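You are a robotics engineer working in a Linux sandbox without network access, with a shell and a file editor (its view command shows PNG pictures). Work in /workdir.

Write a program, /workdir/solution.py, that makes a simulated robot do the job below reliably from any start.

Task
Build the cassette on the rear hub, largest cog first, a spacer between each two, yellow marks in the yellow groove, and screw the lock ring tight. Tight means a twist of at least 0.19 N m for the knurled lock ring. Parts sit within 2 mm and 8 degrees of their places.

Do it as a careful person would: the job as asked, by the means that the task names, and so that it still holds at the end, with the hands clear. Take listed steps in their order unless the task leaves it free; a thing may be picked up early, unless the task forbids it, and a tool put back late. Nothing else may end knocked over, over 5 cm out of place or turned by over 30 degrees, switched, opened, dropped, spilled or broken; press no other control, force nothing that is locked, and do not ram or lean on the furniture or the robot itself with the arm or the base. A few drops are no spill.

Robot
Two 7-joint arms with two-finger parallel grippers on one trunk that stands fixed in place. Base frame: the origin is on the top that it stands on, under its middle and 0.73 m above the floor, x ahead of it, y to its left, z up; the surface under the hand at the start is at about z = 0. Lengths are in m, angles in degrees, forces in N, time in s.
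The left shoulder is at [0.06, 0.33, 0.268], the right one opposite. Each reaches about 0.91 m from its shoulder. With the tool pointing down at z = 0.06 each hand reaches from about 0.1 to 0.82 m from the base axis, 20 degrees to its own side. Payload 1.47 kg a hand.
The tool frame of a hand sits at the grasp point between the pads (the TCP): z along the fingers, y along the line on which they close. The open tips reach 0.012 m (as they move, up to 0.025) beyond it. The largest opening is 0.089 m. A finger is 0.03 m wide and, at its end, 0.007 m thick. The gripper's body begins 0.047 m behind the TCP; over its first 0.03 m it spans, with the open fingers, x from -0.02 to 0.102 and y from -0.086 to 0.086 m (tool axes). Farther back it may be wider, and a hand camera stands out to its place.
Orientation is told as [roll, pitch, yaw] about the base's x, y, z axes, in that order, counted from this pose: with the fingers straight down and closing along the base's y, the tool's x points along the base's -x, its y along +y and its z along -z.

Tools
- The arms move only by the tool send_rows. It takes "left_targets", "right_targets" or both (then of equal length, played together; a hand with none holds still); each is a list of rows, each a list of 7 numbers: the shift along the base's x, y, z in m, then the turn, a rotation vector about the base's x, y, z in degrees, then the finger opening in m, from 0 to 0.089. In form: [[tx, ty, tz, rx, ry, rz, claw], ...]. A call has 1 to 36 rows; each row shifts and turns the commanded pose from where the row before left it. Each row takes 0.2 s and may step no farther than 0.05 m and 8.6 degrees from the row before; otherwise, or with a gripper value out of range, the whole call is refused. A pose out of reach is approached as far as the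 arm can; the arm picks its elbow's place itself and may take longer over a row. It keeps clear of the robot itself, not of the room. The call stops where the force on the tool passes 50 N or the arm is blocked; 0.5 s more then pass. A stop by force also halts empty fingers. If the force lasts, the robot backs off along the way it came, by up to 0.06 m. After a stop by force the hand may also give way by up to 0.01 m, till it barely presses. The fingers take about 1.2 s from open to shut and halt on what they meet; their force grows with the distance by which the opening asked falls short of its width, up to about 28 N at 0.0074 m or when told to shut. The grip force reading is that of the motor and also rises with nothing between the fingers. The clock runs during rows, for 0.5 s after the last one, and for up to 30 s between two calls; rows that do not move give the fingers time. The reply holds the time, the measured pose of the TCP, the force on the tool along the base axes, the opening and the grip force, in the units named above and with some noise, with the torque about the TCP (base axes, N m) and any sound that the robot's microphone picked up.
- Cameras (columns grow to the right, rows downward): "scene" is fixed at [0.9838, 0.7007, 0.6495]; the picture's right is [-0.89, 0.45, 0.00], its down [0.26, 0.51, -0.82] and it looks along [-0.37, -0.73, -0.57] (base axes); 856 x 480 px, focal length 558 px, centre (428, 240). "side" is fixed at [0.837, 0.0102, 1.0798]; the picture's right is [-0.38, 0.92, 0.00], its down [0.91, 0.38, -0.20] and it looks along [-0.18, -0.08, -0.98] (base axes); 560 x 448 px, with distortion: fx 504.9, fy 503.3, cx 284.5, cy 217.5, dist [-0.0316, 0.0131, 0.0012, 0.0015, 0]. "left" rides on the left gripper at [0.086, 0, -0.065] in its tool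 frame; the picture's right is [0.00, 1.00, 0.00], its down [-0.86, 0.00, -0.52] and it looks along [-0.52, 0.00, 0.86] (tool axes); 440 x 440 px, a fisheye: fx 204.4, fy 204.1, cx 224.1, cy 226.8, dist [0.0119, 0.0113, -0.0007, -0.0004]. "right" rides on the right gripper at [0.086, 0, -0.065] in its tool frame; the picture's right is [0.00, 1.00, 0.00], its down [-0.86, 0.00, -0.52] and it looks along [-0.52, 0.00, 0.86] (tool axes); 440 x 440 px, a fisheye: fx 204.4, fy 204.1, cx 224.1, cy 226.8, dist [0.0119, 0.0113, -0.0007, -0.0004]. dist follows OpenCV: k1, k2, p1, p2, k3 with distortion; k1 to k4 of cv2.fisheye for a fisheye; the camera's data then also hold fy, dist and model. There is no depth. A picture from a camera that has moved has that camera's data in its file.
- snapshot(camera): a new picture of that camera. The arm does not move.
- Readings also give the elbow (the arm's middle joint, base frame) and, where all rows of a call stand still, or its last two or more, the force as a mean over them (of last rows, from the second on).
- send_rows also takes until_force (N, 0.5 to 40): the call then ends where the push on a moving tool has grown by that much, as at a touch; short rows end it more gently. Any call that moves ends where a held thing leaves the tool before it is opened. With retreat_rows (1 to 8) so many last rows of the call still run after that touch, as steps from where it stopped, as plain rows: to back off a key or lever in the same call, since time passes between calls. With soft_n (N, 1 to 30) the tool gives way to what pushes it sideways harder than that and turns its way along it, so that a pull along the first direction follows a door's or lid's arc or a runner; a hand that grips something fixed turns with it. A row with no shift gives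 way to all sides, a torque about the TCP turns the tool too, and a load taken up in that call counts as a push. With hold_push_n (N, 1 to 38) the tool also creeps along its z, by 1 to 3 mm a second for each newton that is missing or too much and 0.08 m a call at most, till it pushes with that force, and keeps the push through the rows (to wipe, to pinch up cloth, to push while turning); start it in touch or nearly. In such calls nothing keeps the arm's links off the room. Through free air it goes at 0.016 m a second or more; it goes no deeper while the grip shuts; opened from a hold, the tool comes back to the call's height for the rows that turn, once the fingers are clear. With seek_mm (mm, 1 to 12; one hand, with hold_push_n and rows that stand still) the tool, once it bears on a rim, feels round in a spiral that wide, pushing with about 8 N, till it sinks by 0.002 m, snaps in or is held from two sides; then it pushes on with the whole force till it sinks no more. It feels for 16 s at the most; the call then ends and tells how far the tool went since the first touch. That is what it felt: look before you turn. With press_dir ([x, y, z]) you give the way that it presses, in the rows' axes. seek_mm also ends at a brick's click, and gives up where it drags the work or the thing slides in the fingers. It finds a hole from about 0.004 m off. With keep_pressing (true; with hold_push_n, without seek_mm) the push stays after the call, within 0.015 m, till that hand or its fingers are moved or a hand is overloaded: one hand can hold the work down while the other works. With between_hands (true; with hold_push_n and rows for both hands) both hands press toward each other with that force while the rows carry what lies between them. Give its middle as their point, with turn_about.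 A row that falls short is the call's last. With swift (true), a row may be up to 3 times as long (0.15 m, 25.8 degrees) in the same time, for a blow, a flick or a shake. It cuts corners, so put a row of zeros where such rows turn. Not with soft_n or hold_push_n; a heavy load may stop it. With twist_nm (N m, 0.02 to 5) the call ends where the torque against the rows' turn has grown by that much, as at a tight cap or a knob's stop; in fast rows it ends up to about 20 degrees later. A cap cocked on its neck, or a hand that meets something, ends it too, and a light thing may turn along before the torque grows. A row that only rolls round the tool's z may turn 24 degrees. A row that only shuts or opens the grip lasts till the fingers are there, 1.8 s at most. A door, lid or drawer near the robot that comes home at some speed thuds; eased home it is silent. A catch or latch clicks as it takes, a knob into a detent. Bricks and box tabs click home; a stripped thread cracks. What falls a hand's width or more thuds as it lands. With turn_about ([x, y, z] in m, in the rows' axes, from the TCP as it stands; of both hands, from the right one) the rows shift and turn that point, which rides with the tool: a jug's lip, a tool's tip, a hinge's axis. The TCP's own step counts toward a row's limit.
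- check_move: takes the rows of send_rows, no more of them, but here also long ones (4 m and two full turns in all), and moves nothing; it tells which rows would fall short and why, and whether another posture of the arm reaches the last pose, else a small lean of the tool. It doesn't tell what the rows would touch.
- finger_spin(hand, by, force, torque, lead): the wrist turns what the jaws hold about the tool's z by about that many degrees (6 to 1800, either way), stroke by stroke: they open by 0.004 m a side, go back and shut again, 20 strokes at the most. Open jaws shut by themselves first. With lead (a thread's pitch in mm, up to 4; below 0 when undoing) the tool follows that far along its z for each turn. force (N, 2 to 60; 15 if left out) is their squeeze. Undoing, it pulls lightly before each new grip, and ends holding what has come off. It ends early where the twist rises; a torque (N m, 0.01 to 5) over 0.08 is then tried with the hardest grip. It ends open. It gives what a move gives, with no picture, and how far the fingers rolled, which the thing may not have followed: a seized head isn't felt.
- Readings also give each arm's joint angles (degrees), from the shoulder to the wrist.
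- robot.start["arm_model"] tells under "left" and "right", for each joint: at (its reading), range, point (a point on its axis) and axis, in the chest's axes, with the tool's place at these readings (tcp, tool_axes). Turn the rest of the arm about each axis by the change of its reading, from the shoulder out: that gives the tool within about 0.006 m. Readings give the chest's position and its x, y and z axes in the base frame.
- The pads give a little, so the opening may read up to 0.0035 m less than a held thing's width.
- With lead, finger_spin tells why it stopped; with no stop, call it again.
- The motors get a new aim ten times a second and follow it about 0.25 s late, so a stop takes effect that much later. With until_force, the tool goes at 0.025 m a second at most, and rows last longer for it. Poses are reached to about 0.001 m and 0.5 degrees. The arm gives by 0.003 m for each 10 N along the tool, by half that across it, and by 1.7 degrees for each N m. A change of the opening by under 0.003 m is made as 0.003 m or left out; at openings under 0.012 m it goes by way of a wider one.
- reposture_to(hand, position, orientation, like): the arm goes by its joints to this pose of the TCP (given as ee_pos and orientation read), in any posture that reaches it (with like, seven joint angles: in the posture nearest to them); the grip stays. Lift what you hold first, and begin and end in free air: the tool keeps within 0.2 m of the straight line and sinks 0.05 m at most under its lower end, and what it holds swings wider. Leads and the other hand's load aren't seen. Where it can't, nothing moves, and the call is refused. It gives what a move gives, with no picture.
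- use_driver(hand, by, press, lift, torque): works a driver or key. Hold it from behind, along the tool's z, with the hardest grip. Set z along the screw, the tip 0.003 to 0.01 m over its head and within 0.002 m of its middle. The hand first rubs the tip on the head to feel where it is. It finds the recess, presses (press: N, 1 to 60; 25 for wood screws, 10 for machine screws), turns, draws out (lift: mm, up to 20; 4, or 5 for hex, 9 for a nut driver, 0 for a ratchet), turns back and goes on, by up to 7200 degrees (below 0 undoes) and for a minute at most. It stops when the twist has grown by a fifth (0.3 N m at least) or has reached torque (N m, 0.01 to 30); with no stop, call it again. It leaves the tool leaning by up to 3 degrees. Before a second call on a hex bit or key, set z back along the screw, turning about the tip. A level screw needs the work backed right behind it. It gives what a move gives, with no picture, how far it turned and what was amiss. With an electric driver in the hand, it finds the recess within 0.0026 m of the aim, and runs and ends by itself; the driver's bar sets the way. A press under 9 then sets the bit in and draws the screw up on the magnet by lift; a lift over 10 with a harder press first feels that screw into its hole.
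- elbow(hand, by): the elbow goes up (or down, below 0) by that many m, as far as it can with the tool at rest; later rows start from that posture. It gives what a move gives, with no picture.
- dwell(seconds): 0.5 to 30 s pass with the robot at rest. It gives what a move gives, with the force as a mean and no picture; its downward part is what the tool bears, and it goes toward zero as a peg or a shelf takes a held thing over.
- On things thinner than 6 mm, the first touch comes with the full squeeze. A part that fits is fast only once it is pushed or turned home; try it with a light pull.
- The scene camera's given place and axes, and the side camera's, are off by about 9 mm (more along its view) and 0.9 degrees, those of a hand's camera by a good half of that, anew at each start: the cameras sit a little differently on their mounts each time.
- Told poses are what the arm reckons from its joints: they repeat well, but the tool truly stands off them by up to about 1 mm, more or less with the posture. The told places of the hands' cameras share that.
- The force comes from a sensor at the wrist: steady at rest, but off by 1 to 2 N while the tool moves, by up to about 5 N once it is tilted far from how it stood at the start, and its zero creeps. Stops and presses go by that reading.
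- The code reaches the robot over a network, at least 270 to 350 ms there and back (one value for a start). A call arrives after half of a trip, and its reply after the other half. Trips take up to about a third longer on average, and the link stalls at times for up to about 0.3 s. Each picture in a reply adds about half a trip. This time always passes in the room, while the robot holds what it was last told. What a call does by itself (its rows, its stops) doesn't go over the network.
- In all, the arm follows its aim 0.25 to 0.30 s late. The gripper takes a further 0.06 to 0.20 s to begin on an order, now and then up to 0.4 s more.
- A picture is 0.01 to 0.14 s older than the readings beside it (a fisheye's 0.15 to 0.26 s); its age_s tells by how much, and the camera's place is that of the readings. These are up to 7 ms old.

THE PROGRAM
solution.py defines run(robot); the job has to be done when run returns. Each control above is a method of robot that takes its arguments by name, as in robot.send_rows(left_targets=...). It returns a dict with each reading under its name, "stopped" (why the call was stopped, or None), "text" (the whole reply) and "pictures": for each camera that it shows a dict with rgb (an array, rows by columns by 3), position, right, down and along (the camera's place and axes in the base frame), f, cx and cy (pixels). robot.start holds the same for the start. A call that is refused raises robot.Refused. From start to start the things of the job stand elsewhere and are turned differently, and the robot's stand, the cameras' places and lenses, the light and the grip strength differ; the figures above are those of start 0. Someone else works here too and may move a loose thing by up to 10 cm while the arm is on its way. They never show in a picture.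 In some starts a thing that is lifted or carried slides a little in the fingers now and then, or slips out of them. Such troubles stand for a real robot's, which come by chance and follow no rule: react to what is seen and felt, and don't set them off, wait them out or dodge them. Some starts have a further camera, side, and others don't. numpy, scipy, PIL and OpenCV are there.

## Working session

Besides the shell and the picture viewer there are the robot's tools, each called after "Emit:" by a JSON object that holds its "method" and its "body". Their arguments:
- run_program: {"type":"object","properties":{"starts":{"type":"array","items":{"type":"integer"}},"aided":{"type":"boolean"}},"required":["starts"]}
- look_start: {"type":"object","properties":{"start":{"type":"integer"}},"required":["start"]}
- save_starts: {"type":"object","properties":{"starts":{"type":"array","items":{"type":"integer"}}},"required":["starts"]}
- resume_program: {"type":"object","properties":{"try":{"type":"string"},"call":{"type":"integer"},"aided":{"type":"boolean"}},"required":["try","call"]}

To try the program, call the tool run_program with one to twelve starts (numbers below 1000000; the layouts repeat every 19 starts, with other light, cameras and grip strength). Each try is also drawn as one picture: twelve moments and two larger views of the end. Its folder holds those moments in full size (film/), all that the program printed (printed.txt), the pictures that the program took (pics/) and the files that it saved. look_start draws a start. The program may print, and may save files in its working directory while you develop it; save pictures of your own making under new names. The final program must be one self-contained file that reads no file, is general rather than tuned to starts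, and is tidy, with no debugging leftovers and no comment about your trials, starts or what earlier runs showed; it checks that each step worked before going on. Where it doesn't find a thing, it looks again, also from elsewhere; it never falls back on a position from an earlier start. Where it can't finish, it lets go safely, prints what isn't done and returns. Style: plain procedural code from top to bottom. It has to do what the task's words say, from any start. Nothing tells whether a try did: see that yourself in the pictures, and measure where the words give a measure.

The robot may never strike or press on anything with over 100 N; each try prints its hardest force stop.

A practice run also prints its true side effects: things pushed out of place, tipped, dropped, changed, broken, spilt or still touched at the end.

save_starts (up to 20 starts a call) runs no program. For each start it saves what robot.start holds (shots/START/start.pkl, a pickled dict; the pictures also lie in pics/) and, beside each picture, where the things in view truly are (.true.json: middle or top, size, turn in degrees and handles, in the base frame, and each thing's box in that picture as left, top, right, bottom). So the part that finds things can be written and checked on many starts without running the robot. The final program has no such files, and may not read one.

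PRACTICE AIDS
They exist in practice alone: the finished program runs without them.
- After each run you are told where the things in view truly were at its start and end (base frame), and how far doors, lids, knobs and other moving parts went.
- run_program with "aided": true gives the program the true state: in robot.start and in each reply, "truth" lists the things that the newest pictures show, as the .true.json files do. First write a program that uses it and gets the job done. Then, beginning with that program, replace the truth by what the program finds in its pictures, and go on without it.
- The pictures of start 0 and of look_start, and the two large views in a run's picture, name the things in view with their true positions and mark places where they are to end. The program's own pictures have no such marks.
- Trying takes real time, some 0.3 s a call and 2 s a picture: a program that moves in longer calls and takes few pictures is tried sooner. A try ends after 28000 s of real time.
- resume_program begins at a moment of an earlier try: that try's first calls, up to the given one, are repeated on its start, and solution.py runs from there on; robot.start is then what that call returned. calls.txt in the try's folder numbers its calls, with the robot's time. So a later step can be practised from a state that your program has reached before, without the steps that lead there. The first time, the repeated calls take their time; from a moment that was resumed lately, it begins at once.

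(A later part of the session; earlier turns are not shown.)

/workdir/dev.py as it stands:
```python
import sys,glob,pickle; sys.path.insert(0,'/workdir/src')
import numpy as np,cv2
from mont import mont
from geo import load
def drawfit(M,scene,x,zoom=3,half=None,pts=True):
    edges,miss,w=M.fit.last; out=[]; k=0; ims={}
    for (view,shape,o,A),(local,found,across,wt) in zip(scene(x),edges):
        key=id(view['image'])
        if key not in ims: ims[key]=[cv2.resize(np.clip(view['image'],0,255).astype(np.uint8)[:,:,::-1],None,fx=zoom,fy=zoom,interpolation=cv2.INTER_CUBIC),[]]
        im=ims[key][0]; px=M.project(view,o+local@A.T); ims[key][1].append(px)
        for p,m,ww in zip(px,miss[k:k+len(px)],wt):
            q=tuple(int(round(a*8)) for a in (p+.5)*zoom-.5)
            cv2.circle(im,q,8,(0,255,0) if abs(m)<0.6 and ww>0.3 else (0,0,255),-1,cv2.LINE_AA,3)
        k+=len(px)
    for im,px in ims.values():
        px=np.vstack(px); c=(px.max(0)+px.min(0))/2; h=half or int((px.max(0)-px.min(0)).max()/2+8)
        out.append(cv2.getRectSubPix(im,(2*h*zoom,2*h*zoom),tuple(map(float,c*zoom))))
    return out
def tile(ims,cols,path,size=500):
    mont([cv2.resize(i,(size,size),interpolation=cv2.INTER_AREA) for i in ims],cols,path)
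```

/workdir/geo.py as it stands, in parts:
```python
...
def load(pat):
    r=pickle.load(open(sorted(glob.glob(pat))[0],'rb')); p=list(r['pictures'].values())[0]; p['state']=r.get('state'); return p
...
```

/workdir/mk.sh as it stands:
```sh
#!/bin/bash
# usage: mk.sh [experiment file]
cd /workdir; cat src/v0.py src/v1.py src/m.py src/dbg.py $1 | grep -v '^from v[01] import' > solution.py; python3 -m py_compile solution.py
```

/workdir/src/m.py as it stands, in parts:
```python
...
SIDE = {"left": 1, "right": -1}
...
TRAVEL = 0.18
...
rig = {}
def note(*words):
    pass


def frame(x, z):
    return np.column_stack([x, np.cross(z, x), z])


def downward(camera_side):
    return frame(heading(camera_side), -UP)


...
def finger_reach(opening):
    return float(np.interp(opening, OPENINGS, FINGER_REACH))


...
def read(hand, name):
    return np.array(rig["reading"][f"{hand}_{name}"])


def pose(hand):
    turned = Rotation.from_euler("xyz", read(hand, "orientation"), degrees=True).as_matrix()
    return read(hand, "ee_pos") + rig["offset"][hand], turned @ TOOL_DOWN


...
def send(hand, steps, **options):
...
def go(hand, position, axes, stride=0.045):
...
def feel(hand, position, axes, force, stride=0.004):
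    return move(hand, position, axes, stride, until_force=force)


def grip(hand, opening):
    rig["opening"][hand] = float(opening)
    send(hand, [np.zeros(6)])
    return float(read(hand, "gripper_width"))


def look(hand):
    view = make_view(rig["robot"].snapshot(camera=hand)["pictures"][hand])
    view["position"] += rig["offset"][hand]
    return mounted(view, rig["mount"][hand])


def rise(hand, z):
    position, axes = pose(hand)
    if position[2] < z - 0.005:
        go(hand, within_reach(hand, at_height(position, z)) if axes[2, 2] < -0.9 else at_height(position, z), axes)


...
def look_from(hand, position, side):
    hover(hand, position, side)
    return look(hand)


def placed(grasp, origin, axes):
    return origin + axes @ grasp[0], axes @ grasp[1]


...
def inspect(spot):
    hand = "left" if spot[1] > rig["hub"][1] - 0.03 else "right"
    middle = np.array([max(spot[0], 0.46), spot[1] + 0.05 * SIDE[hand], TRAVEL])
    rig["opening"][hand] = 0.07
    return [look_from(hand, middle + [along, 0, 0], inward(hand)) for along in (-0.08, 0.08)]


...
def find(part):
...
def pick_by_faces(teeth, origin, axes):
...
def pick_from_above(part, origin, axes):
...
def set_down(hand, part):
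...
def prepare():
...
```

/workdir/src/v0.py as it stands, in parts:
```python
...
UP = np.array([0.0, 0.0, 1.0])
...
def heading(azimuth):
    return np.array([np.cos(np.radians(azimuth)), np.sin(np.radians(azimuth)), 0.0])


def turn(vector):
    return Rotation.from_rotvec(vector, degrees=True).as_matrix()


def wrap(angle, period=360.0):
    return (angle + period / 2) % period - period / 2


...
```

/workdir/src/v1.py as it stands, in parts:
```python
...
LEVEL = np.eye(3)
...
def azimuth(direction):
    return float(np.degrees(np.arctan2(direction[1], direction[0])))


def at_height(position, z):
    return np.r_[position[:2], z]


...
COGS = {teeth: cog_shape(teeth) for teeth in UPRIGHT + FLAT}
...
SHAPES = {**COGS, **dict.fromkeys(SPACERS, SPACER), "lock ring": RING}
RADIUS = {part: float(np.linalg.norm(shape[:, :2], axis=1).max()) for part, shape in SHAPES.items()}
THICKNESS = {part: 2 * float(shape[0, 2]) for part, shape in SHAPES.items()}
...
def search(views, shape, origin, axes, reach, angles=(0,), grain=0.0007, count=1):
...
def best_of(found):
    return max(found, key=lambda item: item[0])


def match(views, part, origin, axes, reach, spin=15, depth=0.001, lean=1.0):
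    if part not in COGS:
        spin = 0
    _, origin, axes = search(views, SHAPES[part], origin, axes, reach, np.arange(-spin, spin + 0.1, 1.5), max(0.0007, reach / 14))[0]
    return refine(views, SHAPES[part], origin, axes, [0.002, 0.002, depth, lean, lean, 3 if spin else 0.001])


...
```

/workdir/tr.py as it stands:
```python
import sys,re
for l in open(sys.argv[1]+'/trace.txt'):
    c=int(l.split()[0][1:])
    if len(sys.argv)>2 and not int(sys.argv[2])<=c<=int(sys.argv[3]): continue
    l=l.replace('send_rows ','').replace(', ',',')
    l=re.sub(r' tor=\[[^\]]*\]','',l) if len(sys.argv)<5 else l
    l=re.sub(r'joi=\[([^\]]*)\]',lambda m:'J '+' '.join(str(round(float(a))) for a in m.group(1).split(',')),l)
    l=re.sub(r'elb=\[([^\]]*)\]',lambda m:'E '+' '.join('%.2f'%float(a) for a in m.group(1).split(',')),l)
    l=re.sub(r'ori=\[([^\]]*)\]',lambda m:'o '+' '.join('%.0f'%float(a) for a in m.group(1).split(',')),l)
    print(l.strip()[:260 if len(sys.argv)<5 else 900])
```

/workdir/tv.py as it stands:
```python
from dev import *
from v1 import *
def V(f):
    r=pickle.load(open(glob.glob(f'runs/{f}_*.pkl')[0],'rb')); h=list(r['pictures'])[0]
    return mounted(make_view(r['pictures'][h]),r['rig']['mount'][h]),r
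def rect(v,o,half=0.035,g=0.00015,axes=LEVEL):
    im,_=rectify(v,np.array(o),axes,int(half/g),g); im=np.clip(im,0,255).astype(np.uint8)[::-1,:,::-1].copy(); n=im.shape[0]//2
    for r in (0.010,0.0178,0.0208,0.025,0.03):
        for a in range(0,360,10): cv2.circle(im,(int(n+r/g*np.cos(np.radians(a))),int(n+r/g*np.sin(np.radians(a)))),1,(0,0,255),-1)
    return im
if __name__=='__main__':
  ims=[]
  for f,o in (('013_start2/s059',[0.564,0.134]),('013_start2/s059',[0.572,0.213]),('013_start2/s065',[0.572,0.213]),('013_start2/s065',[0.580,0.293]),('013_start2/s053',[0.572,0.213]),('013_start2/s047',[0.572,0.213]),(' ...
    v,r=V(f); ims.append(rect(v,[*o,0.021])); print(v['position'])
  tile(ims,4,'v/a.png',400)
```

View /workdir/v/a.png

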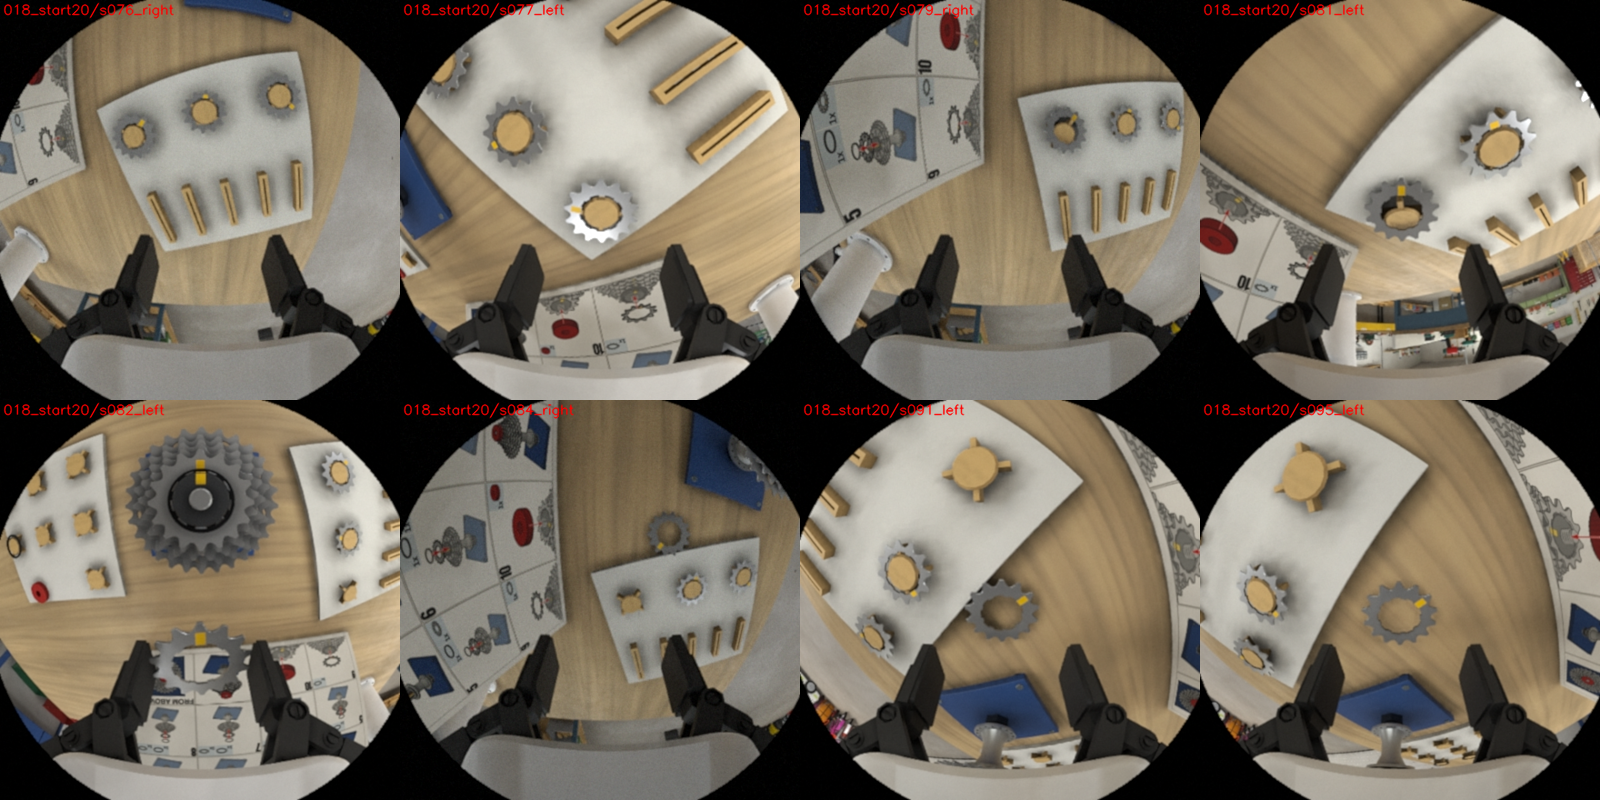

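```bash
cd /workdir; python3 tr.py runs/018_start20 505 509; python3 tr.py runs/018_start20 525 529;  python3 tr.py runs/018_start20 545 549; python3 tr.py runs/018_start20 563 568; grep -n 'c5[6-9][0-9] \|c6[0-9][0-9] ' runs/018_start20/log.txt | grep 'closed\|before' | cut -c1-150; cat e.py | head -40
```

```text
c505 left n=31 t=1092.5 ee_=[0.4731,0.0208,0.0665] o 0 0 52 for=[0.9,0.0,0.8] gri=0.0741 fin=0.0 J 18 23 20 117 -11 42 -83 E 0.21 0.26 0.52
c507 left n=13 t=1096.6 ee_=[0.4742,0.0207,0.0187] o 0 0 52 for=[0.8,0.3,0.7] gri=0.0741 fin=0.0 J 19 29 18 117 -15 36 -81 E 0.23 0.25 0.50
c508 left n=1 t=1099.4 ee_=[0.4776,0.0191,0.026] o -0 -0 52 for=[0.5,0.2,1.3] gri=0.0 fin=18.3 J 19 29 18 116 -15 37 -81 E 0.23 0.25 0.50 stopped in row 1 (left hand): the held thing left the tool; the commanded pose is now the measured one
c509 left n=1 t=1101.7 ee_=[0.4782,0.0187,0.0261] o -0 -0 52 for=[0.9,-0.1,0.8] gri=0.0801 fin=0.0 J 19 29 18 116 -15 37 -81 E 0.23 0.25 0.50
c525 left n=31 t=1144.8 ee_=[0.4632,0.0283,0.068] o 0 -0 80 for=[1.0,0.2,0.7] gri=0.0741 fin=0.1 J 18 21 20 120 -11 41 -55 E 0.20 0.27 0.52
c527 left n=13 t=1148.7 ee_=[0.4636,0.0297,0.0177] o -0 0 80 for=[1.1,0.7,2.8] gri=0.0744 fin=0.5 J 19 27 18 121 -15 34 -53 E 0.22 0.26 0.51
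c528 left n=1 t=1151.3 ee_=[0.4647,0.0266,0.0262] o -1 0 80 for=[0.8,0.2,1.6] gri=0.0 fin=20.7 J 19 26 18 121 -14 34 -53 E 0.22 0.26 0.51 stopped in row 1 (left hand): the held thing left the tool; the commanded pose is now the measured one
c529 left n=1 t=1153.5 ee_=[0.4644,0.0267,0.0262] o -1 0 80 for=[1.0,-0.1,0.8] gri=0.0803 fin=0.2 J 19 26 18 121 -14 34 -53 E 0.22 0.26 0.51
c545 left n=31 t=1192.4 ee_=[0.4664,0.0273,0.069] o 0 -1 107 for=[0.9,-0.2,0.6] gri=0.0744 fin=0.0 J 18 21 20 119 -11 42 -28 E 0.20 0.27 0.52
c547 left n=13 t=1196.5 ee_=[0.4672,0.0284,0.0182] o 0 -0 107 for=[0.9,-0.3,0.8] gri=0.0744 fin=0.0 J 19 28 18 120 -14 35 -26 E 0.23 0.26 0.50
c548 left n=1 t=1200.3 ee_=[0.4684,0.0254,0.0261] o 0 0 107 for=[0.9,0.3,1.6] gri=0.0 fin=21.9 J 18 27 18 119 -14 36 -27 E 0.22 0.26 0.51 stopped in row 1 (left hand): the held thing left the tool; the commanded pose is now the measured one
c549 left n=1 t=1202.6 ee_=[0.4684,0.0251,0.0259] o 0 0 107 for=[0.8,-0.1,0.7] gri=0.0803 fin=0.0 J 19 27 18 119 -14 36 -26 E 0.22 0.26 0.51
c563 right n=11 t=1240.0 ee_=[0.5609,-0.4,0.28] o 0 0 -180 for=[-0.3,0.0,0.2] gri=0.0699 fin=0.1 J -4 5 -4 102 0 72 -8 E 0.14 -0.34 0.56
c564 left n=22 t=1246.7 ee_=[0.4806,0.0301,0.1895] o -0 0 4 for=[0.7,-0.3,0.4] gri=0.0744 fin=0.0 J 99 76 -105 104 73 100 176 E 0.07 0.04 0.35
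c565 left n=31 t=1253.8 ee_=[0.4809,0.0295,0.0707] o -0 1 4 for=[0.6,0.0,0.7] gri=0.0744 fin=0.0 J 100 83 -93 110 83 91 174 E 0.06 0.04 0.30 the left forearm leant on something,up to 10 N
c567 left n=14 t=1257.3 ee_=[0.4849,0.0241,0.0647] o -2 -0 3 for=[1.0,-0.4,0.5] gri=0.0744 fin=0.0 J 101 80 -90 110 82 87 174 E 0.06 0.04 0.32 the left forearm leant on something,up to 54 N | hardest press of base,trunk or arm so far: 54 N | stops so far: 1 | 
c568 left n=13 t=1260.8 ee_=[0.485,0.0252,0.1139] o -2 -0 3 for=[1.0,-0.1,0.8] gri=0.0744 fin=0.0 J 101 77 -95 109 78 90 174 E 0.06 0.04 0.34 hardest press of base,trunk or arm so far: 54 N | stops so far: 1
191:[1254s c566 p107] before grip 0.647 [ 0.99 -0.43  0.08]
197:[1304s c585 p111] before grip 0.717 [ 0.06  0.8  -0.08]
198:[1311s c587 p111] closed left 0.241 False 0 [ 0.9 -0.5  0.8]
204:[1355s c605 p115] before grip 0.755 [ 0.32  0.88 -0.06]
205:[1363s c607 p115] closed left -0.251 False 0 [ 0.8 -0.2  0.9]
211:[1407s c625 p119] before grip 0.547 [ 0.46 -0.25 -0.06]
212:[1413s c627 p119] closed left 0.466 False 0 [0.1 0.2 3.8]
219:[1469s c646 p123] before grip 0.68 [ 0.75  0.8  -0.05]
220:[1476s c648 p123] closed left -0.317 False 0 [ 0.7 -0.6  2.4]
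import random
class Dropped(Exception): pass
_send = send
_X = dict(rows=None)
def send(hand, steps, **options):
    holding = read(hand, "gripper_width") > 0.001 and rig["opening"][hand] == 0 and read(hand, "finger_force") > 10
    if _X["rows"] is None or not holding or not np.any(steps) or hand != _X["hand"]:
        return _send(hand, steps, **options)
    if _X["rows"] >= len(steps):
        _X["rows"] -= len(steps); return _send(hand, steps, **options)
    n = _X["rows"]; _X["rows"] = None; w = float(read(hand, "gripper_width")) + 0.008
    steps = list(steps[:n + 4]) + [np.zeros(6)] * 3
    rows = [[*map(float, s), 0.0 if k < n else min(w, 0.089)] for k, s in enumerate(steps)][:36]
    rig["reading"] = rig["robot"].send_rows(**{hand + "_targets": rows}); rig["opening"][hand] = 0.05
    raise Dropped()

def truth(hand):
    return rig["robot"].snapshot(camera="scene")["truth"]

def experiment(robot):
    rnd = random.Random(int(robot.start["left_ee_pos"][0] * 1e4) + int(robot.start["right_ee_pos"][1] * 1e4))
    prepare(robot); park("right")
    before = truth("left")
    jobs = [("cog", t) for t in rnd.sample(UPRIGHT, 2)] + [("spacer", 0)] * 2 + [("flat", rnd.choice(FLAT)), ("ring", 0), ("spacer", 0)]
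    for kind, teeth in jobs:
        hand = "right" if kind == "flat" or kind == "cog" and rnd.random() < 0.8 else "left"
        _X.update(rows=1 + int(min(rnd.expovariate(1 / 10), 28)), hand=hand); n = _X["rows"]
        try:
            if kind == "cog": fit_upright_cog(teeth, SHOULDER)
            elif kind == "spacer": fit_spacer(SHOULDER + 0.002)
            elif kind == "flat": fit_flat_cog(teeth, SHOULDER + 0.01)
            else: fit_ring()
            note("NOT dropped", kind)
        except Dropped:
            pass
        except RuntimeError as e:
            note("ERR", kind, str(e)[:80])
        _X["rows"] = None
        at = pose(hand)[0]
        for h in SIDE:
```

```bash
cd /workdir; python3 - <<'E'
import pickle,numpy as np
s=pickle.load(open('runs/018_start20/start.pkl','rb'))
m=s['arm_model']['left']
print(m if not isinstance(m,dict) else {k:(v if k!='joints' else [j['range'] for j in v]) for k,v in m.items()})
print([ (t['name'],np.round(t['centre'],3)) for t in s['truth']][:20])
E
cat > e.py <<'E'
def truth(word):
    for t in rig["robot"].snapshot(camera="scene")["truth"]:
        if word in t["name"]:
            return np.array(t["centre"]), turn(t["yaw"] * UP), t.get("tilt")

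def try_flat(hand, part, word, variant, extra, delta, wall=False):
    origin, axes, tl = truth(word)
    views = inspect(origin)
    origin, axes = best_of([search(views, SHAPES[part], at_height(origin, THICKNESS[part] / 2), LEVEL, 0.006, range(0, 360, 2) if part in COGS else (0,))[0]])[1:]
    q, origin, axes = match(views, part, origin, axes, 0.004, 3, 0.0003, 0.1)
    width = RADIUS[part] - 0.0175 if wall else 2 * RADIUS[part] - 0.0005
    angles = (np.arange(part) + 0.5) * 360 / part if part in COGS else range(0, 360, 10)
    angle = min(angles, key=lambda a: abs(wrap(azimuth(axes @ heading(a + 90)) - 20)))
    grasp = heading(angle) * (RADIUS[part] - width / 2), downward(angle + 90)
    position, tool = placed(grasp, origin, axes)
    opening = width + extra
    rig["opening"][hand] = opening
    rise(hand, TRAVEL)
    go(hand, at_height(position, 0.1), tool); go(hand, at_height(position, 0.035), tool)
    feel(hand, at_height(position, 0.01), tool, 2, 0.0012)
    z0, f0, w0 = pose(hand)[0][2], read(hand, "force")[2], read(hand, "gripper_width")
    if variant == "raise":
        up = finger_reach(width) - finger_reach(w0) + delta
        send(hand, [np.r_[0, 0, up, 0, 0, 0], np.zeros(6)])
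        z1 = pose(hand)[0][2]
        got = grip(hand, 0)
    elif variant == "push":
        send(hand, [np.zeros(6)] * 5, hold_push_n=delta)
        z1 = pose(hand)[0][2]
        rig["opening"][hand] = 0
        send(hand, [np.zeros(6)] * 8, hold_push_n=delta)
        got = float(read(hand, "gripper_width"))
    elif variant == "gentle":
        up = finger_reach(width) - finger_reach(w0) + delta
        send(hand, [np.r_[0, 0, up, 0, 0, 0], np.zeros(6)])
        z1 = pose(hand)[0][2]
        got = grip(hand, width - 0.003)
    z2, f2, ff = pose(hand)[0][2], read(hand, "force")[2], read(hand, "finger_force")
    send(hand, [np.r_[0, 0, 0.005, 0, 0, 0]] * 4 + [np.r_[0, 0, 0.03, 0, 0, 0]] * 2)
    after = truth(word)
    note("TRY", part, variant, extra, delta, "q", q, "tl", tl, "| touch", (z0 - finger_reach(w0)) * 1e3, f0, "set", (z1 - finger_reach(width)) * 1e3, "closed", (z2 - finger_reach(width)) * 1e3, f2, got, ff, "| after", read(hand, "gripper_width"), after[0][2] * 1e3, after[2], (after[0] - origin)[:2] * 1e3)
    if after[0][2] > 0.02:
        send(hand, [np.r_[0, 0, -0.035, 0, 0, 0]] * 2)
        feel(hand, at_height(position, 0.01), tool, 3, 0.002)
    grip(hand, min(width + 0.01, 0.089))
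    rise(hand, TRAVEL)

def experiment(robot):
    rig.update(robot=robot, reading=robot.start, opening=dict.fromkeys(SIDE, 0.089), offset=dict.fromkeys(SIDE, np.zeros(3)),
               places={}, fixtures=[], fitted=[], tight=False)
    rig.update({"tried": [], "mishaps": 0, "lost near": None})
    prepare()
    note([t["name"] for t in robot.start["truth"]])
    global overhang
    overhang = lambda part: 0.005
    part = 14
    origin, axes = find(part)
    hand, grasp = pick_from_above(part, origin, axes)
    hand = "right"
    spot = np.array([0.50, -0.52, 0])
    go(hand, at_height(spot, 0.2), downward(20)); go(hand, at_height(spot, 0.05), downward(20))
    feel(hand, at_height(spot, 0.01), downward(20), 3, 0.002)
    grip(hand, 0.07); rise(hand, TRAVEL)
    for variant, extra, delta in (("raise", 0.006, 0.0003), ("raise", 0.006, -0.0005), ("raise", 0.006, 0.0008), ("push", 0.006, 1), ("push", 0.006, 3), ("gentle", 0.006, 0.0003), ("gentle", 0.006, -0.0005), ("raise", 0.006, -0.0015), ("push", 0.012, 1.5)):
        try_flat("right", 14, "14", variant, extra, delta)
E
./mk.sh e.py
```

```text
{'at': [62.77, -43.95, -24.88, 126.27, -16.93, 94.82, -137.09], 'range': [[-175.0, 175.0], [-116.0, 118.0], [-175.0, 175.0], [-3.0, 181.0], [-175.0, 175.0], [-95.0, 178.0], [-175.0, 175.0]], 'point': [[0.06, 0.33, 0.0], [0.06, 0.33, 0.0], [-0.033, 0.5108, 0.211], [0.0023, 0.4904, 0.244], [0.2635, 0.2789, 0.3459], [0.2635, 0.2789, 0.3459], [0.3189, 0.2272, 0.2487]], 'axis': [[0.0, 0.0, -1.0], [0.8892, 0.4575, 0.0], [0.3175, -0.6171, -0.72], [0.6681, 0.6844, -0.292], [-0.7304, 0.6781, -0.0817], [0.6805, 0.7328, -0.0019], [0.003, -0.0001, 1.0]], 'slides': [False, False, False, False, False, False, False], 'tcp': [0.3184, 0.2272, 0.0989], 'tool_axes': [[-1.0, -0.0004, 0.003], [-0.0004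, 1.0, 0.0001], [-0.003, 0.0001, -1.0]]}
[('rear hub', array([0.583, 0.136, 0.068])), ('twenty eight tooth cog', array([ 0.472, -0.218,  0.067])), ('twenty four tooth cog', array([ 0.522, -0.204,  0.059])), ('twenty one tooth cog', array([ 0.672, -0.161,  0.053])), ('eighteen tooth cog', array([ 0.572, -0.189,  0.047])), ('sixteen tooth cog', array([ 0.622, -0.175,  0.043])), ('fourteen tooth cog', array([ 0.448, -0.09 ,  0.022])), ('thirteen tooth cog', array([ 0.624, -0.039,  0.022])), ('twelve tooth cog', array([ 0.536, -0.065,  0.022])), ('cassette spacer', array([0.668, 0.283, 0.023])), ('cassette spacer', array([0.674, 0.363, 0.023])), ('cassette spacer', array([0.68 , 0.443, 0.023])), ('cassette spacer', array([0.589, 0.289, 0.023])), ('cassette spacer', array([0.594, 0.369, 0.023])), ('cassette spacer', array([0.6  , 0.448, 0.023])), ('cassette spacer', array([0.509, 0.294, 0.023]))]
```

```bash
cd /workdir; sed -i 's/try_flat("right", 14, "14"/try_flat("right", 14, "fourteen"/; s/spot = np.array(\[0.50, -0.52, 0\])/spot = np.array([0.52, -0.42, 0])/; s/    global overhang/    global overhang, can_fit\n    can_fit = lambda hand, *a: hand == "right"/' e.py; ./mk.sh e.py
```

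```text
(no output)
```

Emit:
{"method": "run_program", "body": {"starts": [20], "aided": true}}

```text
start 20: the program ran to its end; ended at 331 s after 184 calls; force stops 0; side effects: none; picture: runs/019_start20/film.png
truly, at the start (base frame, m): rear hub middle [0.583, 0.136, 0.068], turned 84.0 degrees; twenty eight tooth cog middle [0.472, -0.218, 0.067], turned -74.0 degrees; twenty four tooth cog middle [0.522, -0.204, 0.059], turned -74.0 degrees; twenty one tooth cog middle [0.672, -0.161, 0.053], turned -74.0 degrees; eighteen tooth cog middle [0.572, -0.189, 0.047], turned -74.0 degrees; sixteen tooth cog middle [0.622, -0.175, 0.043], turned -74.0 degrees; fourteen tooth cog middle [0.448, -0.09, 0.022], turned 141.0 degrees; thirteen tooth cog middle [0.624, -0.039, 0.022], turned 56.0 degrees; twelve tooth cog middle [0.536, -0.065, 0.022], turned 176.0 degrees; cassette spacer middle [0.668, 0.283, 0.023], turned 86.0 degrees; cassette spacer middle [0.674, 0.363, 0.023], turned 86.0 degrees; cassette spacer middle [0.68, 0.443, 0.023], turned 86.0 degrees; cassette spacer middle [0.589, 0.289, 0.023], turned 86.0 degrees; cassette spacer middle [0.594, 0.369, 0.023], turned 86.0 degrees; cassette spacer middle [0.6, 0.448, 0.023], turned 86.0 degrees; cassette spacer middle [0.509, 0.294, 0.023], turned 86.0 degrees
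truly, at the end (base frame, m): rear hub middle [0.583, 0.136, 0.068], turned 84.0 degrees; twenty eight tooth cog middle [0.472, -0.218, 0.067], turned -74.0 degrees; twenty four tooth cog middle [0.522, -0.204, 0.059], turned -74.0 degrees; twenty one tooth cog middle [0.672, -0.161, 0.053], turned -74.0 degrees; eighteen tooth cog middle [0.572, -0.189, 0.047], turned -74.0 degrees; sixteen tooth cog middle [0.622, -0.175, 0.043], turned -74.0 degrees; fourteen tooth cog middle [0.54, -0.474, 0.001], turned 82.0 degrees; thirteen tooth cog middle [0.624, -0.039, 0.022], turned 56.0 degrees; twelve tooth cog middle [0.536, -0.065, 0.022], turned 176.0 degrees; cassette spacer middle [0.668, 0.283, 0.023], turned 86.0 degrees; cassette spacer middle [0.674, 0.363, 0.023], turned 86.0 degrees; cassette spacer middle [0.68, 0.443, 0.023], turned 86.0 degrees; cassette spacer middle [0.589, 0.289, 0.023], turned 86.0 degrees; cassette spacer middle [0.594, 0.369, 0.023], turned 86.0 degrees; cassette spacer middle [0.6, 0.448, 0.023], turned 86.0 degrees; cassette spacer middle [0.509, 0.294, 0.023], turned 86.0 degrees
```

```bash
cd /workdir; grep 'TRY\|Error' runs/019_start20/log.txt | cut -c1-220
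```

```text
[131s c70 p23] TRY 14 raise 0.006 0.0003 q 0.701 tl 0 | touch -0.025 0.5 set -0.75 closed 4.85 -0.1 0 22.6 | after 0.0 1.00 0 [  9.77 -19.31]
[155s c84 p27] TRY 14 raise 0.006 -0.0005 q 0.668 tl 0 | touch -0.125 0.4 set -0.65 closed 4.45 9.80 0 21.4 | after 0.0 1.00 0 [  4.58 -14.02]
[180s c98 p31] TRY 14 raise 0.006 0.0008 q 0.682 tl 0 | touch -0.325 0.4 set 0.0496 closed 4.45 7.40 0 22.3 | after 0.0 1.00 0 [  9.48 -20.85]
[206s c112 p35] TRY 14 push 0.006 1 q 0.703 tl 0 | touch -0.4 0.2 set -1.95 closed 4.75 1.30 0 21.4 | after 0.0 1.00 0 [-1.09  2.19]
[232s c126 p39] TRY 14 push 0.006 3 q 0.642 tl 0 | touch -0.175 0.6 set -1.75 closed 4.65 0.8 0 21.9 | after 0.0 1.00 0 [  5.23 -14.02]
[256s c140 p43] TRY 14 gentle 0.006 0.0003 q 0.713 tl 0 | touch -0.4 0.2 set 0.15 closed 1.55 4.00 0.0564 0.7 | after 0.0559 1.00 0 [ 0.61 -0.25]
[278s c154 p47] TRY 14 gentle 0.006 -0.0005 q 0.659 tl 0 | touch -0.225 0.6 set -0.75 closed 2.05 5.00 0.0564 0.7 | after 0.0559 1.00 0 [ 1.33 -0.92]
[301s c168 p51] TRY 14 raise 0.006 -0.0015 q 0.651 tl 0 | touch -0.1 0.4 set -1.65 closed 4.85 0.4 0 22.7 | after 0.0 1.00 0 [0.45 1.48]
[327s c182 p55] TRY 14 push 0.012 1.50 q 0.678 tl 0 | touch -0.0374 0.9 set -3.45 closed 5.05 -0.3 0 1.6 | after 0.0 1.00 0 [ 1.87 -2.72]
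```

```bash
cd /workdir; cat > e.py <<'E'
def truth(word, near):
    t = min((t for t in rig["robot"].snapshot(camera="scene")["truth"] if word in t["name"]), key=lambda t: np.linalg.norm(np.array(t["centre"])[:2] - near[:2]))
    return np.array(t["centre"]), turn(t["yaw"] * UP), t.get("tilt")

def try_flat(hand, part, word, spot, pitch, phase, delta, wall=False):
    origin, axes, tl = truth(word, spot)
    rig["opening"][hand] = 0.07
    views = [look_from(hand, at_height(origin - 0.05 * heading(0), 0.12), 0)]
    origin, axes = best_of([search(views, SHAPES[part], at_height(origin, THICKNESS[part] / 2), LEVEL, 0.006, range(0, 360, 2) if part in COGS else (0,))[0]])[1:]
    q, origin, axes = match(views, part, origin, axes, 0.004, 3, 0.0003, 0.1)
    width = RADIUS[part] - 0.0175 if wall else 2 * RADIUS[part] - 0.0005
    angles = (np.arange(part) + phase) * 360 / part if part in COGS else range(0, 360, 10)
    angle = min(angles, key=lambda a: abs(wrap(azimuth(axes @ heading(a + 90)) - 0)))
    side = azimuth(axes @ heading(angle + 90))
    s, c = np.sin(np.radians(pitch)), np.cos(np.radians(pitch))
    tool = frame(heading(side) * c + UP * s, -UP * c + heading(side) * s)
    corner = origin + axes @ heading(angle) * (RADIUS[part] - width / 2)
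    position = corner - finger_reach(width) * tool[:, 2] + (0.015 if pitch else 0) * tool[:, 0]
    opening = width + 0.006
    rig["opening"][hand] = opening
    go(hand, position + 0.08 * UP, tool); go(hand, position + 0.012 * UP, tool)
    feel(hand, position - 0.01 * UP, tool, 2, 0.0012)
    z0, f0, w0 = pose(hand)[0][2], read(hand, "force")[2], read(hand, "gripper_width")
    up = (finger_reach(width) - finger_reach(w0)) * c + delta
    send(hand, [np.r_[0, 0, up, 0, 0, 0], np.zeros(6)])
    z1 = pose(hand)[0][2]
    got = grip(hand, 0)
    z2, f2, ff = pose(hand)[0][2], read(hand, "force")[2], read(hand, "finger_force")
    send(hand, [np.r_[0, 0, 0.005, 0, 0, 0]] * 4 + [np.r_[0, 0, 0.03, 0, 0, 0]] * 2)
    after = truth(word, spot)
    base = position[2] - THICKNESS[part] / 2
    note("TRY", part, pitch, phase, delta, "q", q, "| touch", (z0 - base + c * (finger_reach(width) - finger_reach(w0))) * 1e3, f0, "set", (z1 - base) * 1e3, "closed", (z2 - base) * 1e3, f2, got, ff, "| after", read(hand, "gripper_width"), after[0][2] * 1e3, after[2], (after[0] - origin)[:2] * 1e3)
    if after[0][2] > 0.02:
        look(hand)
        go(hand, at_height(position + spot - origin, position[2] + 0.02), tool)
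        feel(hand, at_height(position + spot - origin, position[2] - 0.01), tool, 3, 0.002)
    grip(hand, min(width + 0.01, 0.089))
    rise(hand, 0.1)

def experiment(robot):
    rig.update(robot=robot, reading=robot.start, opening=dict.fromkeys(SIDE, 0.089), offset=dict.fromkeys(SIDE, np.zeros(3)),
               places={}, fixtures=[], fitted=[], tight=False)
    rig.update({"tried": [], "mishaps": 0, "lost near": None})
    prepare()
    global overhang, can_fit
    overhang = lambda part: 0.005
    for part, word, hand, spot, trials in ((14, "fourteen", "right", np.array([0.54, -0.42, 0]), [(p, ph, 0) for p in (30, 45, 60) for ph in (0.5, 0)] + [(0, 0, -0.001)]),
                                     ("spacer 1", "spacer", "left", np.array([0.54, 0.58, 0]), [(0, 0, 0), (0, 0, -0.001), (45, 0, 0)])):
        can_fit = lambda h, *a: h == hand
        origin, axes = find(part)
        hand, grasp = pick_from_above(part, origin, axes)
        go(hand, at_height(spot, 0.2), downward(0)); go(hand, at_height(spot, 0.05), downward(0))
        feel(hand, at_height(spot, 0.01), downward(0), 3, 0.002)
        grip(hand, 0.07); rise(hand, TRAVEL)
        for trial in trials:
            try:
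                try_flat(hand, part, word, spot, *trial)
            except RuntimeError as e:
                note("ERR", e); grip(hand, 0.07); rise(hand, TRAVEL)
E
./mk.sh e.py; ls runs/019_start20/film | head -3
```

```text
00_0s.png
01_28s.png
02_65s.png
```

Emit:
{"method": "run_program", "body": {"starts": [20], "aided": true}}

```text
start 20: the program ran to its end; ended at 393 s after 221 calls; force stops 0; side effects: none; picture: runs/020_start20/film.png
truly, at the start (base frame, m): rear hub middle [0.583, 0.136, 0.068], turned 84.0 degrees; twenty eight tooth cog middle [0.472, -0.218, 0.067], turned -74.0 degrees; twenty four tooth cog middle [0.522, -0.204, 0.059], turned -74.0 degrees; twenty one tooth cog middle [0.672, -0.161, 0.053], turned -74.0 degrees; eighteen tooth cog middle [0.572, -0.189, 0.047], turned -74.0 degrees; sixteen tooth cog middle [0.622, -0.175, 0.043], turned -74.0 degrees; fourteen tooth cog middle [0.448, -0.09, 0.022], turned 141.0 degrees; thirteen tooth cog middle [0.624, -0.039, 0.022], turned 56.0 degrees; twelve tooth cog middle [0.536, -0.065, 0.022], turned 176.0 degrees; cassette spacer middle [0.668, 0.283, 0.023], turned 86.0 degrees; cassette spacer middle [0.674, 0.363, 0.023], turned 86.0 degrees; cassette spacer middle [0.68, 0.443, 0.023], turned 86.0 degrees; cassette spacer middle [0.589, 0.289, 0.023], turned 86.0 degrees; cassette spacer middle [0.594, 0.369, 0.023], turned 86.0 degrees; cassette spacer middle [0.6, 0.448, 0.023], turned 86.0 degrees; cassette spacer middle [0.509, 0.294, 0.023], turned 86.0 degrees
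truly, at the end (base frame, m): rear hub middle [0.583, 0.136, 0.068], turned 84.0 degrees; twenty eight tooth cog middle [0.472, -0.218, 0.067], turned -74.0 degrees; twenty four tooth cog middle [0.522, -0.204, 0.059], turned -74.0 degrees; twenty one tooth cog middle [0.672, -0.161, 0.053], turned -74.0 degrees; eighteen tooth cog middle [0.572, -0.189, 0.047], turned -74.0 degrees; sixteen tooth cog middle [0.622, -0.175, 0.043], turned -74.0 degrees; fourteen tooth cog middle [0.552, -0.443, 0.001], turned 74.0 degrees; thirteen tooth cog middle [0.624, -0.039, 0.022], turned 56.0 degrees; twelve tooth cog middle [0.536, -0.065, 0.022], turned 176.0 degrees; cassette spacer middle [0.542, 0.581, 0.002], turned 98.0 degrees; cassette spacer middle [0.674, 0.363, 0.023], turned 86.0 degrees; cassette spacer middle [0.68, 0.443, 0.023], turned 86.0 degrees; cassette spacer middle [0.589, 0.289, 0.023], turned 86.0 degrees; cassette spacer middle [0.594, 0.369, 0.023], turned 86.0 degrees; cassette spacer middle [0.6, 0.448, 0.023], turned 86.0 degrees; cassette spacer middle [0.509, 0.294, 0.023], turned 86.0 degrees
```

```bash
cd /workdir; grep 'TRY\|Error\|ERR' runs/020_start20/log.txt | cut -c1-220
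```

```text
[127s c68 p22] TRY 14 30 0.5 0 q 0.788 | touch -0.262 -0.2 set -0.405 closed -0.205 -0.2 0.0595 27.4 | after 0.0595 81.00 0 [ 1.8  -1.77]
[154s c84 p26] TRY 14 30 0 0 q 0.795 | touch -0.276 0 set -0.71 closed 3.59 7.70 0 21.9 | after 0.0 1.00 0 [  9.9  -23.21]
[175s c97 p29] TRY 14 45 0.5 0 q 0.751 | touch -0.23 0.1 set -0.426 closed -0.226 -0.1 0.0601 27.0 | after 0.0601 81.00 0 [ 2.35 -1.73]
[201s c113 p33] TRY 14 45 0 0 q 0.765 | touch -0.218 -0.5 set -0.426 closed 3.47 5.70 0 22.3 | after 0.0 1.00 0 [ 12.08 -23.74]
[224s c126 p36] TRY 14 60 0.5 0 q 0.761 | touch -0.0629 -0.2 set 0.124 closed 1.62 2.10 0.0187 3.0 | after 0.0 1.00 0 [34.56 -4.98]
[245s c138 p39] TRY 14 60 0 0 q 0.743 | touch -0.199 -0.4 set -0.0121 closed -0.212 -0.7 0.0595 27.7 | after 0.0595 81.00 0 [ 2.4  -1.99]
[250s c141 p40] ERR the part slipped out of the right hand
[269s c153 p43] TRY 14 0 0 -0.001 q 0.771 | touch -0.103 0.4 set -0.553 closed 4.85 0.1 0 20.0 | after 0.0 1.00 0 [  1.5 -12.7]
[330s c184 p49] TRY spacer 1 0 0 0 q 0.988 | touch -0.0173 0.7 set 0.401 closed 0.401 0.5 0.0416 28.5 | after 0.0416 81.00 0 [1.62 0.02]
[357s c200 p53] TRY spacer 1 0 0 -0.001 q 1.00 | touch -0.0467 0.8 set -0.762 closed -0.0617 4.90 0.0416 27.1 | after 0.0416 80.00 0 [ 0.84 -0.11]
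[384s c216 p57] TRY spacer 1 45 0 0 q 1.00 | touch 0.227 1.20 set -0.178 closed 0.422 0.6 0.0411 27.3 | after 0.0411 81.00 0 [ 1.62 -0.13]
```

```bash
cd /workdir; python3 - <<'E'
s=open('e.py').read()
s=s.replace("RADIUS[part] - 0.0175 if wall","RADIUS[part] - 0.017 if wall")
s=s.replace("""    after = truth(word, spot)
    base""","""    mid = read(hand, "gripper_width")
    if mid > 0.005:
        send(hand, [np.r_[0, 0, 0.04, 0, 0, 8]] * 3 + [np.r_[0.04, 0, 0, 0, 0, -8]] + [np.r_[-0.04, 0, 0, 0, 0, -8]] + [np.r_[0, 0, -0.04, 0, 0, -8]] + [np.r_[0, 0, -0.04, 0, 0, 0]] * 2)
    after = truth(word, spot)
    base""").replace('"| after", read','"| mid", mid, "after", read').replace("        look(hand)\n","")
s=s[:s.index("    global overhang")]+'''    global overhang, can_fit
    overhang = lambda part: 0.005
    can_fit = lambda h, *a: h == "right"
    hand = "right"
    trials = [(p, ph, d) for d in (0, -0.001) for p in (10, 20, 30) for ph in (0.5, 0)]
    if robot.start["left_ee_pos"][0] * 1e4 % 2 < 5:
        origin, axes = find(28)
        hand, grasp = pick_by_faces(28, origin, axes)
        set_down(hand, 28)
        spot = rig["places"][28][0]
        note("28 lies", truth("twenty eight", spot), spot)
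        for trial in trials:
            try:
                try_flat(hand, 28, "twenty eight", spot, *trial, wall=True)
            except RuntimeError as e:
                note("ERR", e); grip(hand, 0.06); rise(hand, TRAVEL)
        origin, axes = find(14)
        hand, grasp = pick_from_above(14, origin, axes)
        spot = spot + [0.02, -0.15, 0]
        go(hand, at_height(spot, 0.2), downward(0)); go(hand, at_height(spot, 0.05), downward(0))
        feel(hand, at_height(spot, 0.01), downward(0), 3, 0.002)
        grip(hand, 0.07); rise(hand, TRAVEL)
        for trial in trials:
            try:
                try_flat(hand, 14, "fourteen", spot, *trial)
            except RuntimeError as e:
                note("ERR", e); grip(hand, 0.07); rise(hand, TRAVEL)
'''
open('e.py','w').write(s)
E
./mk.sh e.py
```

```text
(no output)
```

Emit:
{"method": "run_program", "body": {"starts": [20], "aided": true}}

```text
start 20: the program ran to its end; ended at 669 s after 391 calls; force stops 0; side effects: cs cog14 on the floor; picture: runs/021_start20/film.png
truly, at the start (base frame, m): rear hub middle [0.583, 0.136, 0.068], turned 84.0 degrees; twenty eight tooth cog middle [0.472, -0.218, 0.067], turned -74.0 degrees; twenty four tooth cog middle [0.522, -0.204, 0.059], turned -74.0 degrees; twenty one tooth cog middle [0.672, -0.161, 0.053], turned -74.0 degrees; eighteen tooth cog middle [0.572, -0.189, 0.047], turned -74.0 degrees; sixteen tooth cog middle [0.622, -0.175, 0.043], turned -74.0 degrees; fourteen tooth cog middle [0.448, -0.09, 0.022], turned 141.0 degrees; thirteen tooth cog middle [0.624, -0.039, 0.022], turned 56.0 degrees; twelve tooth cog middle [0.536, -0.065, 0.022], turned 176.0 degrees; cassette spacer middle [0.668, 0.283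, 0.023], turned 86.0 degrees; cassette spacer middle [0.674, 0.363, 0.023], turned 86.0 degrees; cassette spacer middle [0.68, 0.443, 0.023], turned 86.0 degrees; cassette spacer middle [0.589, 0.289, 0.023], turned 86.0 degrees; cassette spacer middle [0.594, 0.369, 0.023], turned 86.0 degrees; cassette spacer middle [0.6, 0.448, 0.023], turned 86.0 degrees; cassette spacer middle [0.509, 0.294, 0.023], turned 86.0 degrees
truly, at the end (base frame, m): rear hub middle [0.583, 0.136, 0.068], turned 84.0 degrees; twenty eight tooth cog middle [0.514, -0.405, 0.001], turned -45.0 degrees; twenty four tooth cog middle [0.522, -0.204, 0.06], turned -74.0 degrees; twenty one tooth cog middle [0.672, -0.161, 0.053], turned -74.0 degrees; eighteen tooth cog middle [0.572, -0.189, 0.047], turned -74.0 degrees; sixteen tooth cog middle [0.622, -0.175, 0.043], turned -74.0 degrees; fourteen tooth cog middle [0.578, -0.632, -0.729], turned 48.0 degrees; thirteen tooth cog middle [0.624, -0.039, 0.022], turned 56.0 degrees; twelve tooth cog middle [0.536, -0.065, 0.022], turned 176.0 degrees; cassette spacer middle [0.668, 0.283, 0.023], turned 86.0 degrees; cassette spacer middle [0.674, 0.363, 0.023], turned 86.0 degrees; cassette spacer middle [0.68, 0.443, 0.023], turned 86.0 degrees; cassette spacer middle [0.589, 0.289, 0.023], turned 86.0 degrees; cassette spacer middle [0.594, 0.369, 0.023], turned 86.0 degrees; cassette spacer middle [0.6, 0.448, 0.023], turned 86.0 degrees; cassette spacer middle [0.509, 0.294, 0.023], turned 86.0 degrees
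```

```bash
cd /workdir; grep 'TRY\|Error\|ERR\|lies\|set down' runs/021_start20/log.txt | cut -c1-220
```

```text
[94s c52 p18] set down right [ 0.49 -0.4   0.  ] 0.0707
[109s c59 p19] 28 lies (array([ 0.51, -0.41,  0.  ]), array([[ 0.,  1.,  0.],
[130s c70 p22] TRY 28 10 0.5 0 q 0.704 | touch -0.48 1.20 set -0.0771 closed 0.123 0.1 0.0408 27.7 | mid 0.0408 after 0.0408 80.00 0 [ 1.27 -1.36]
[154s c85 p25] TRY 28 10 0 0 q 0.771 | touch -0.503 0.1 set -1.10 closed 1.70 4.80 0 22.3 | mid 0.0 after 0.0 1.00 0 [  2.03 -15.99]
[173s c98 p28] TRY 28 20 0.5 0 q 0.757 | touch -0.328 0.6 set -0.898 closed 1.90 -0.3 0 22.8 | mid 0.0 after 0.0 1.00 0 [  0.48 -17.21]
[192s c110 p31] TRY 28 20 0 0 q 0.75 | touch -0.646 0.1 set -1.22 closed 1.68 4.70 0 22.4 | mid 0.0 after 0.0 1.00 0 [  1.98 -13.64]
[215s c124 p34] TRY 28 30 0.5 0 q 0.735 | touch -0.591 0.4 set -1.16 closed -0.264 -0.4 0.0411 27.5 | mid 0.0411 after 0.0411 81.00 0 [ 0.76 -2.03]
[219s c126 p34] ERR the part slipped out of the right hand
[242s c139 p37] TRY 28 30 0 0 q 0.76 | touch -0.459 0.5 set -1.06 closed -0.061 0.2 0.0408 26.8 | mid 0.0408 after 0.0408 80.00 0 [ 1.29 -1.8 ]
[270s c155 p40] TRY 28 10 0.5 -0.001 q 0.711 | touch -0.54 0.2 set -1.14 closed -0.437 3.20 0.0411 27.8 | mid 0.0411 after 0.0411 79.00 0 [ 2.12 -1.74]
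[296s c171 p43] TRY 28 10 0 -0.001 q 0.774 | touch -0.378 1.10 set -1.03 closed -0.0295 3.50 0.0411 26.9 | mid 0.0187 after 0.0 1.00 0 [ 5.23 -3.04]
[317s c184 p46] TRY 28 20 0.5 -0.001 q 0.74 | touch -0.481 -0.4 set -1.13 closed -0.234 3.60 0.0411 27.3 | mid 0.0411 after 0.0411 80.00 0 [ 1.66 -2.59]
[345s c200 p49] TRY 28 20 0 -0.001 q 0.765 | touch -0.47 0.3 set -1.09 closed -0.592 2.60 0.0411 26.7 | mid 0.0411 after 0.0411 80.00 0 [ 1.33 -2.17]
[374s c216 p52] TRY 28 30 0.5 -0.001 q 0.76 | touch -0.748 0 set -1.32 closed -0.421 2.90 0.0411 27.0 | mid 0.0411 after 0.0 1.00 0 [16.55 10.62]
[391s c227 p55] TRY 28 30 0 -0.001 q 0.723 | touch -0.31 -0.5 set -0.783 closed 1.32 5.70 0 21.8 | mid 0.0 after 0.0 1.00 0 [  4.   -15.49]
[444s c256 p61] TRY 14 10 0.5 0 q 0.0556 | touch -7.51 -0.2 set -7.83 closed -7.43 -0.1 0 22.7 | mid 0.0 after 0.0 -729.00 0 [  3.78 -11.34]
[464s c268 p64] TRY 14 10 0 0 q 0.0565 | touch -6.77 0.1 set -7.03 closed -7.13 0 0 22.6 | mid 0.0 after 0.0 -729.00 0 [ 3.38 -5.56]
[484s c280 p67] TRY 14 20 0.5 0 q 0.0473 | touch -7.80 -0.3 set -8.00 closed -7.10 -0.3 0 19.5 | mid 0.0 after 0.0 -729.00 0 [-5.57 -3.92]
[503s c292 p70] TRY 14 20 0 0 q 0.0512 | touch -8.54 -0.4 set -7.70 closed -7.80 -0.4 0 22.5 | mid 0.0 after 0.0 -729.00 0 [-6.1  -5.72]
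[523s c304 p73] TRY 14 30 0.5 0 q 0.0459 | touch -7.30 -0.4 set -7.49 closed -7.59 -0.5 0 22.2 | mid 0.0 after 0.0 -729.00 0 [-3.31 -5.2 ]
[544s c316 p76] TRY 14 30 0 0 q 0.049 | touch -8.90 -0.3 set -8.59 closed -8.89 -0.7 0 21.0 | mid 0.0 after 0.0 -729.00 0 [-4.43 -6.12]
[564s c328 p79] TRY 14 10 0.5 -0.001 q 0.0544 | touch -8.10 0 set -9.43 closed -8.83 -0.1 0 22.5 | mid 0.0 after 0.0 -729.00 0 [-3.29 -4.2 ]
[585s c341 p82] TRY 14 10 0 -0.001 q 0.048 | touch -8.48 0 set -9.53 closed -9.63 0 0 20.2 | mid 0.0 after 0.0 -729.00 0 [-6.06 -5.22]
[605s c354 p85] TRY 14 20 0.5 -0.001 q 0.0449 | touch -7.60 -0.1 set -8.89 closed -8.89 -0.1 0 22.9 | mid 0.0 after 0.0 -729.00 0 [-1.22 -5.89]
[625s c366 p88] TRY 14 20 0 -0.001 q 0.0573 | touch -8.36 0 set -9.60 closed -9.50 -0.1 0 22.7 | mid 0.0 after 0.0 -729.00 0 [ 1.63 -3.89]
[646s c378 p91] TRY 14 30 0.5 -0.001 q 0.05 | touch -7.85 -0.6 set -8.99 closed -9.09 -0.4 0 22.7 | mid 0.0 after 0.0 -729.00 0 [ 4.37 -4.05]
[666s c390 p94] TRY 14 30 0 -0.001 q 0.0502 | touch -9.06 -0.1 set -10.19 closed -10.09 -0.1 0 22.2 | mid 0.0 after 0.0 -729.00 0 [-0.84 -6.32]
```

```bash
cd /workdir; cat > t2.py <<'E'
from tv import *
ims=[]
for f,z in (('018_start29/s021',0.097),('018_start29/s026',0.097),('018_start20/s029',0.097),('018_start21/s026',0.097),('018_start21/s073',0.1205),('018_start21/s078',0.1205),('018_start20/s035',0.1017),('018_start20/s041',0.1017)):
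    v,r=V(f); h=list(r['pictures'])[0]; v['position']=v['position']+r['rig']['offset'][h]
    im=rect(v,at_height(r['rig']['hub'],z),0.035); ims.append(np.clip(im.astype(float)*1.8,0,255).astype(np.uint8)); print(f,(v['position']-r['rig']['hub'])*1e3)
tile(ims,4,'v/a.png',380)
E
python3 t2.py
```

```text
018_start29/s021 [  0.27243453  -3.00391462 245.74976185]
018_start29/s026 [ -1.70818174   6.86198806 232.31960951]
018_start20/s029 [ -2.74945402   4.34121615 237.83942726]
018_start21/s026 [  0.75503788   0.99634833 246.37722363]
018_start21/s073 [-6.98418775e-02  5.03861363e+00  2.49096214e+02]
018_start21/s078 [  1.55818571   2.20429309 246.56760429]
018_start20/s035 [ -3.65801583  -2.32827415 245.92098458]
018_start20/s041 [ -2.14615345   5.06013499 236.8487004 ]
```

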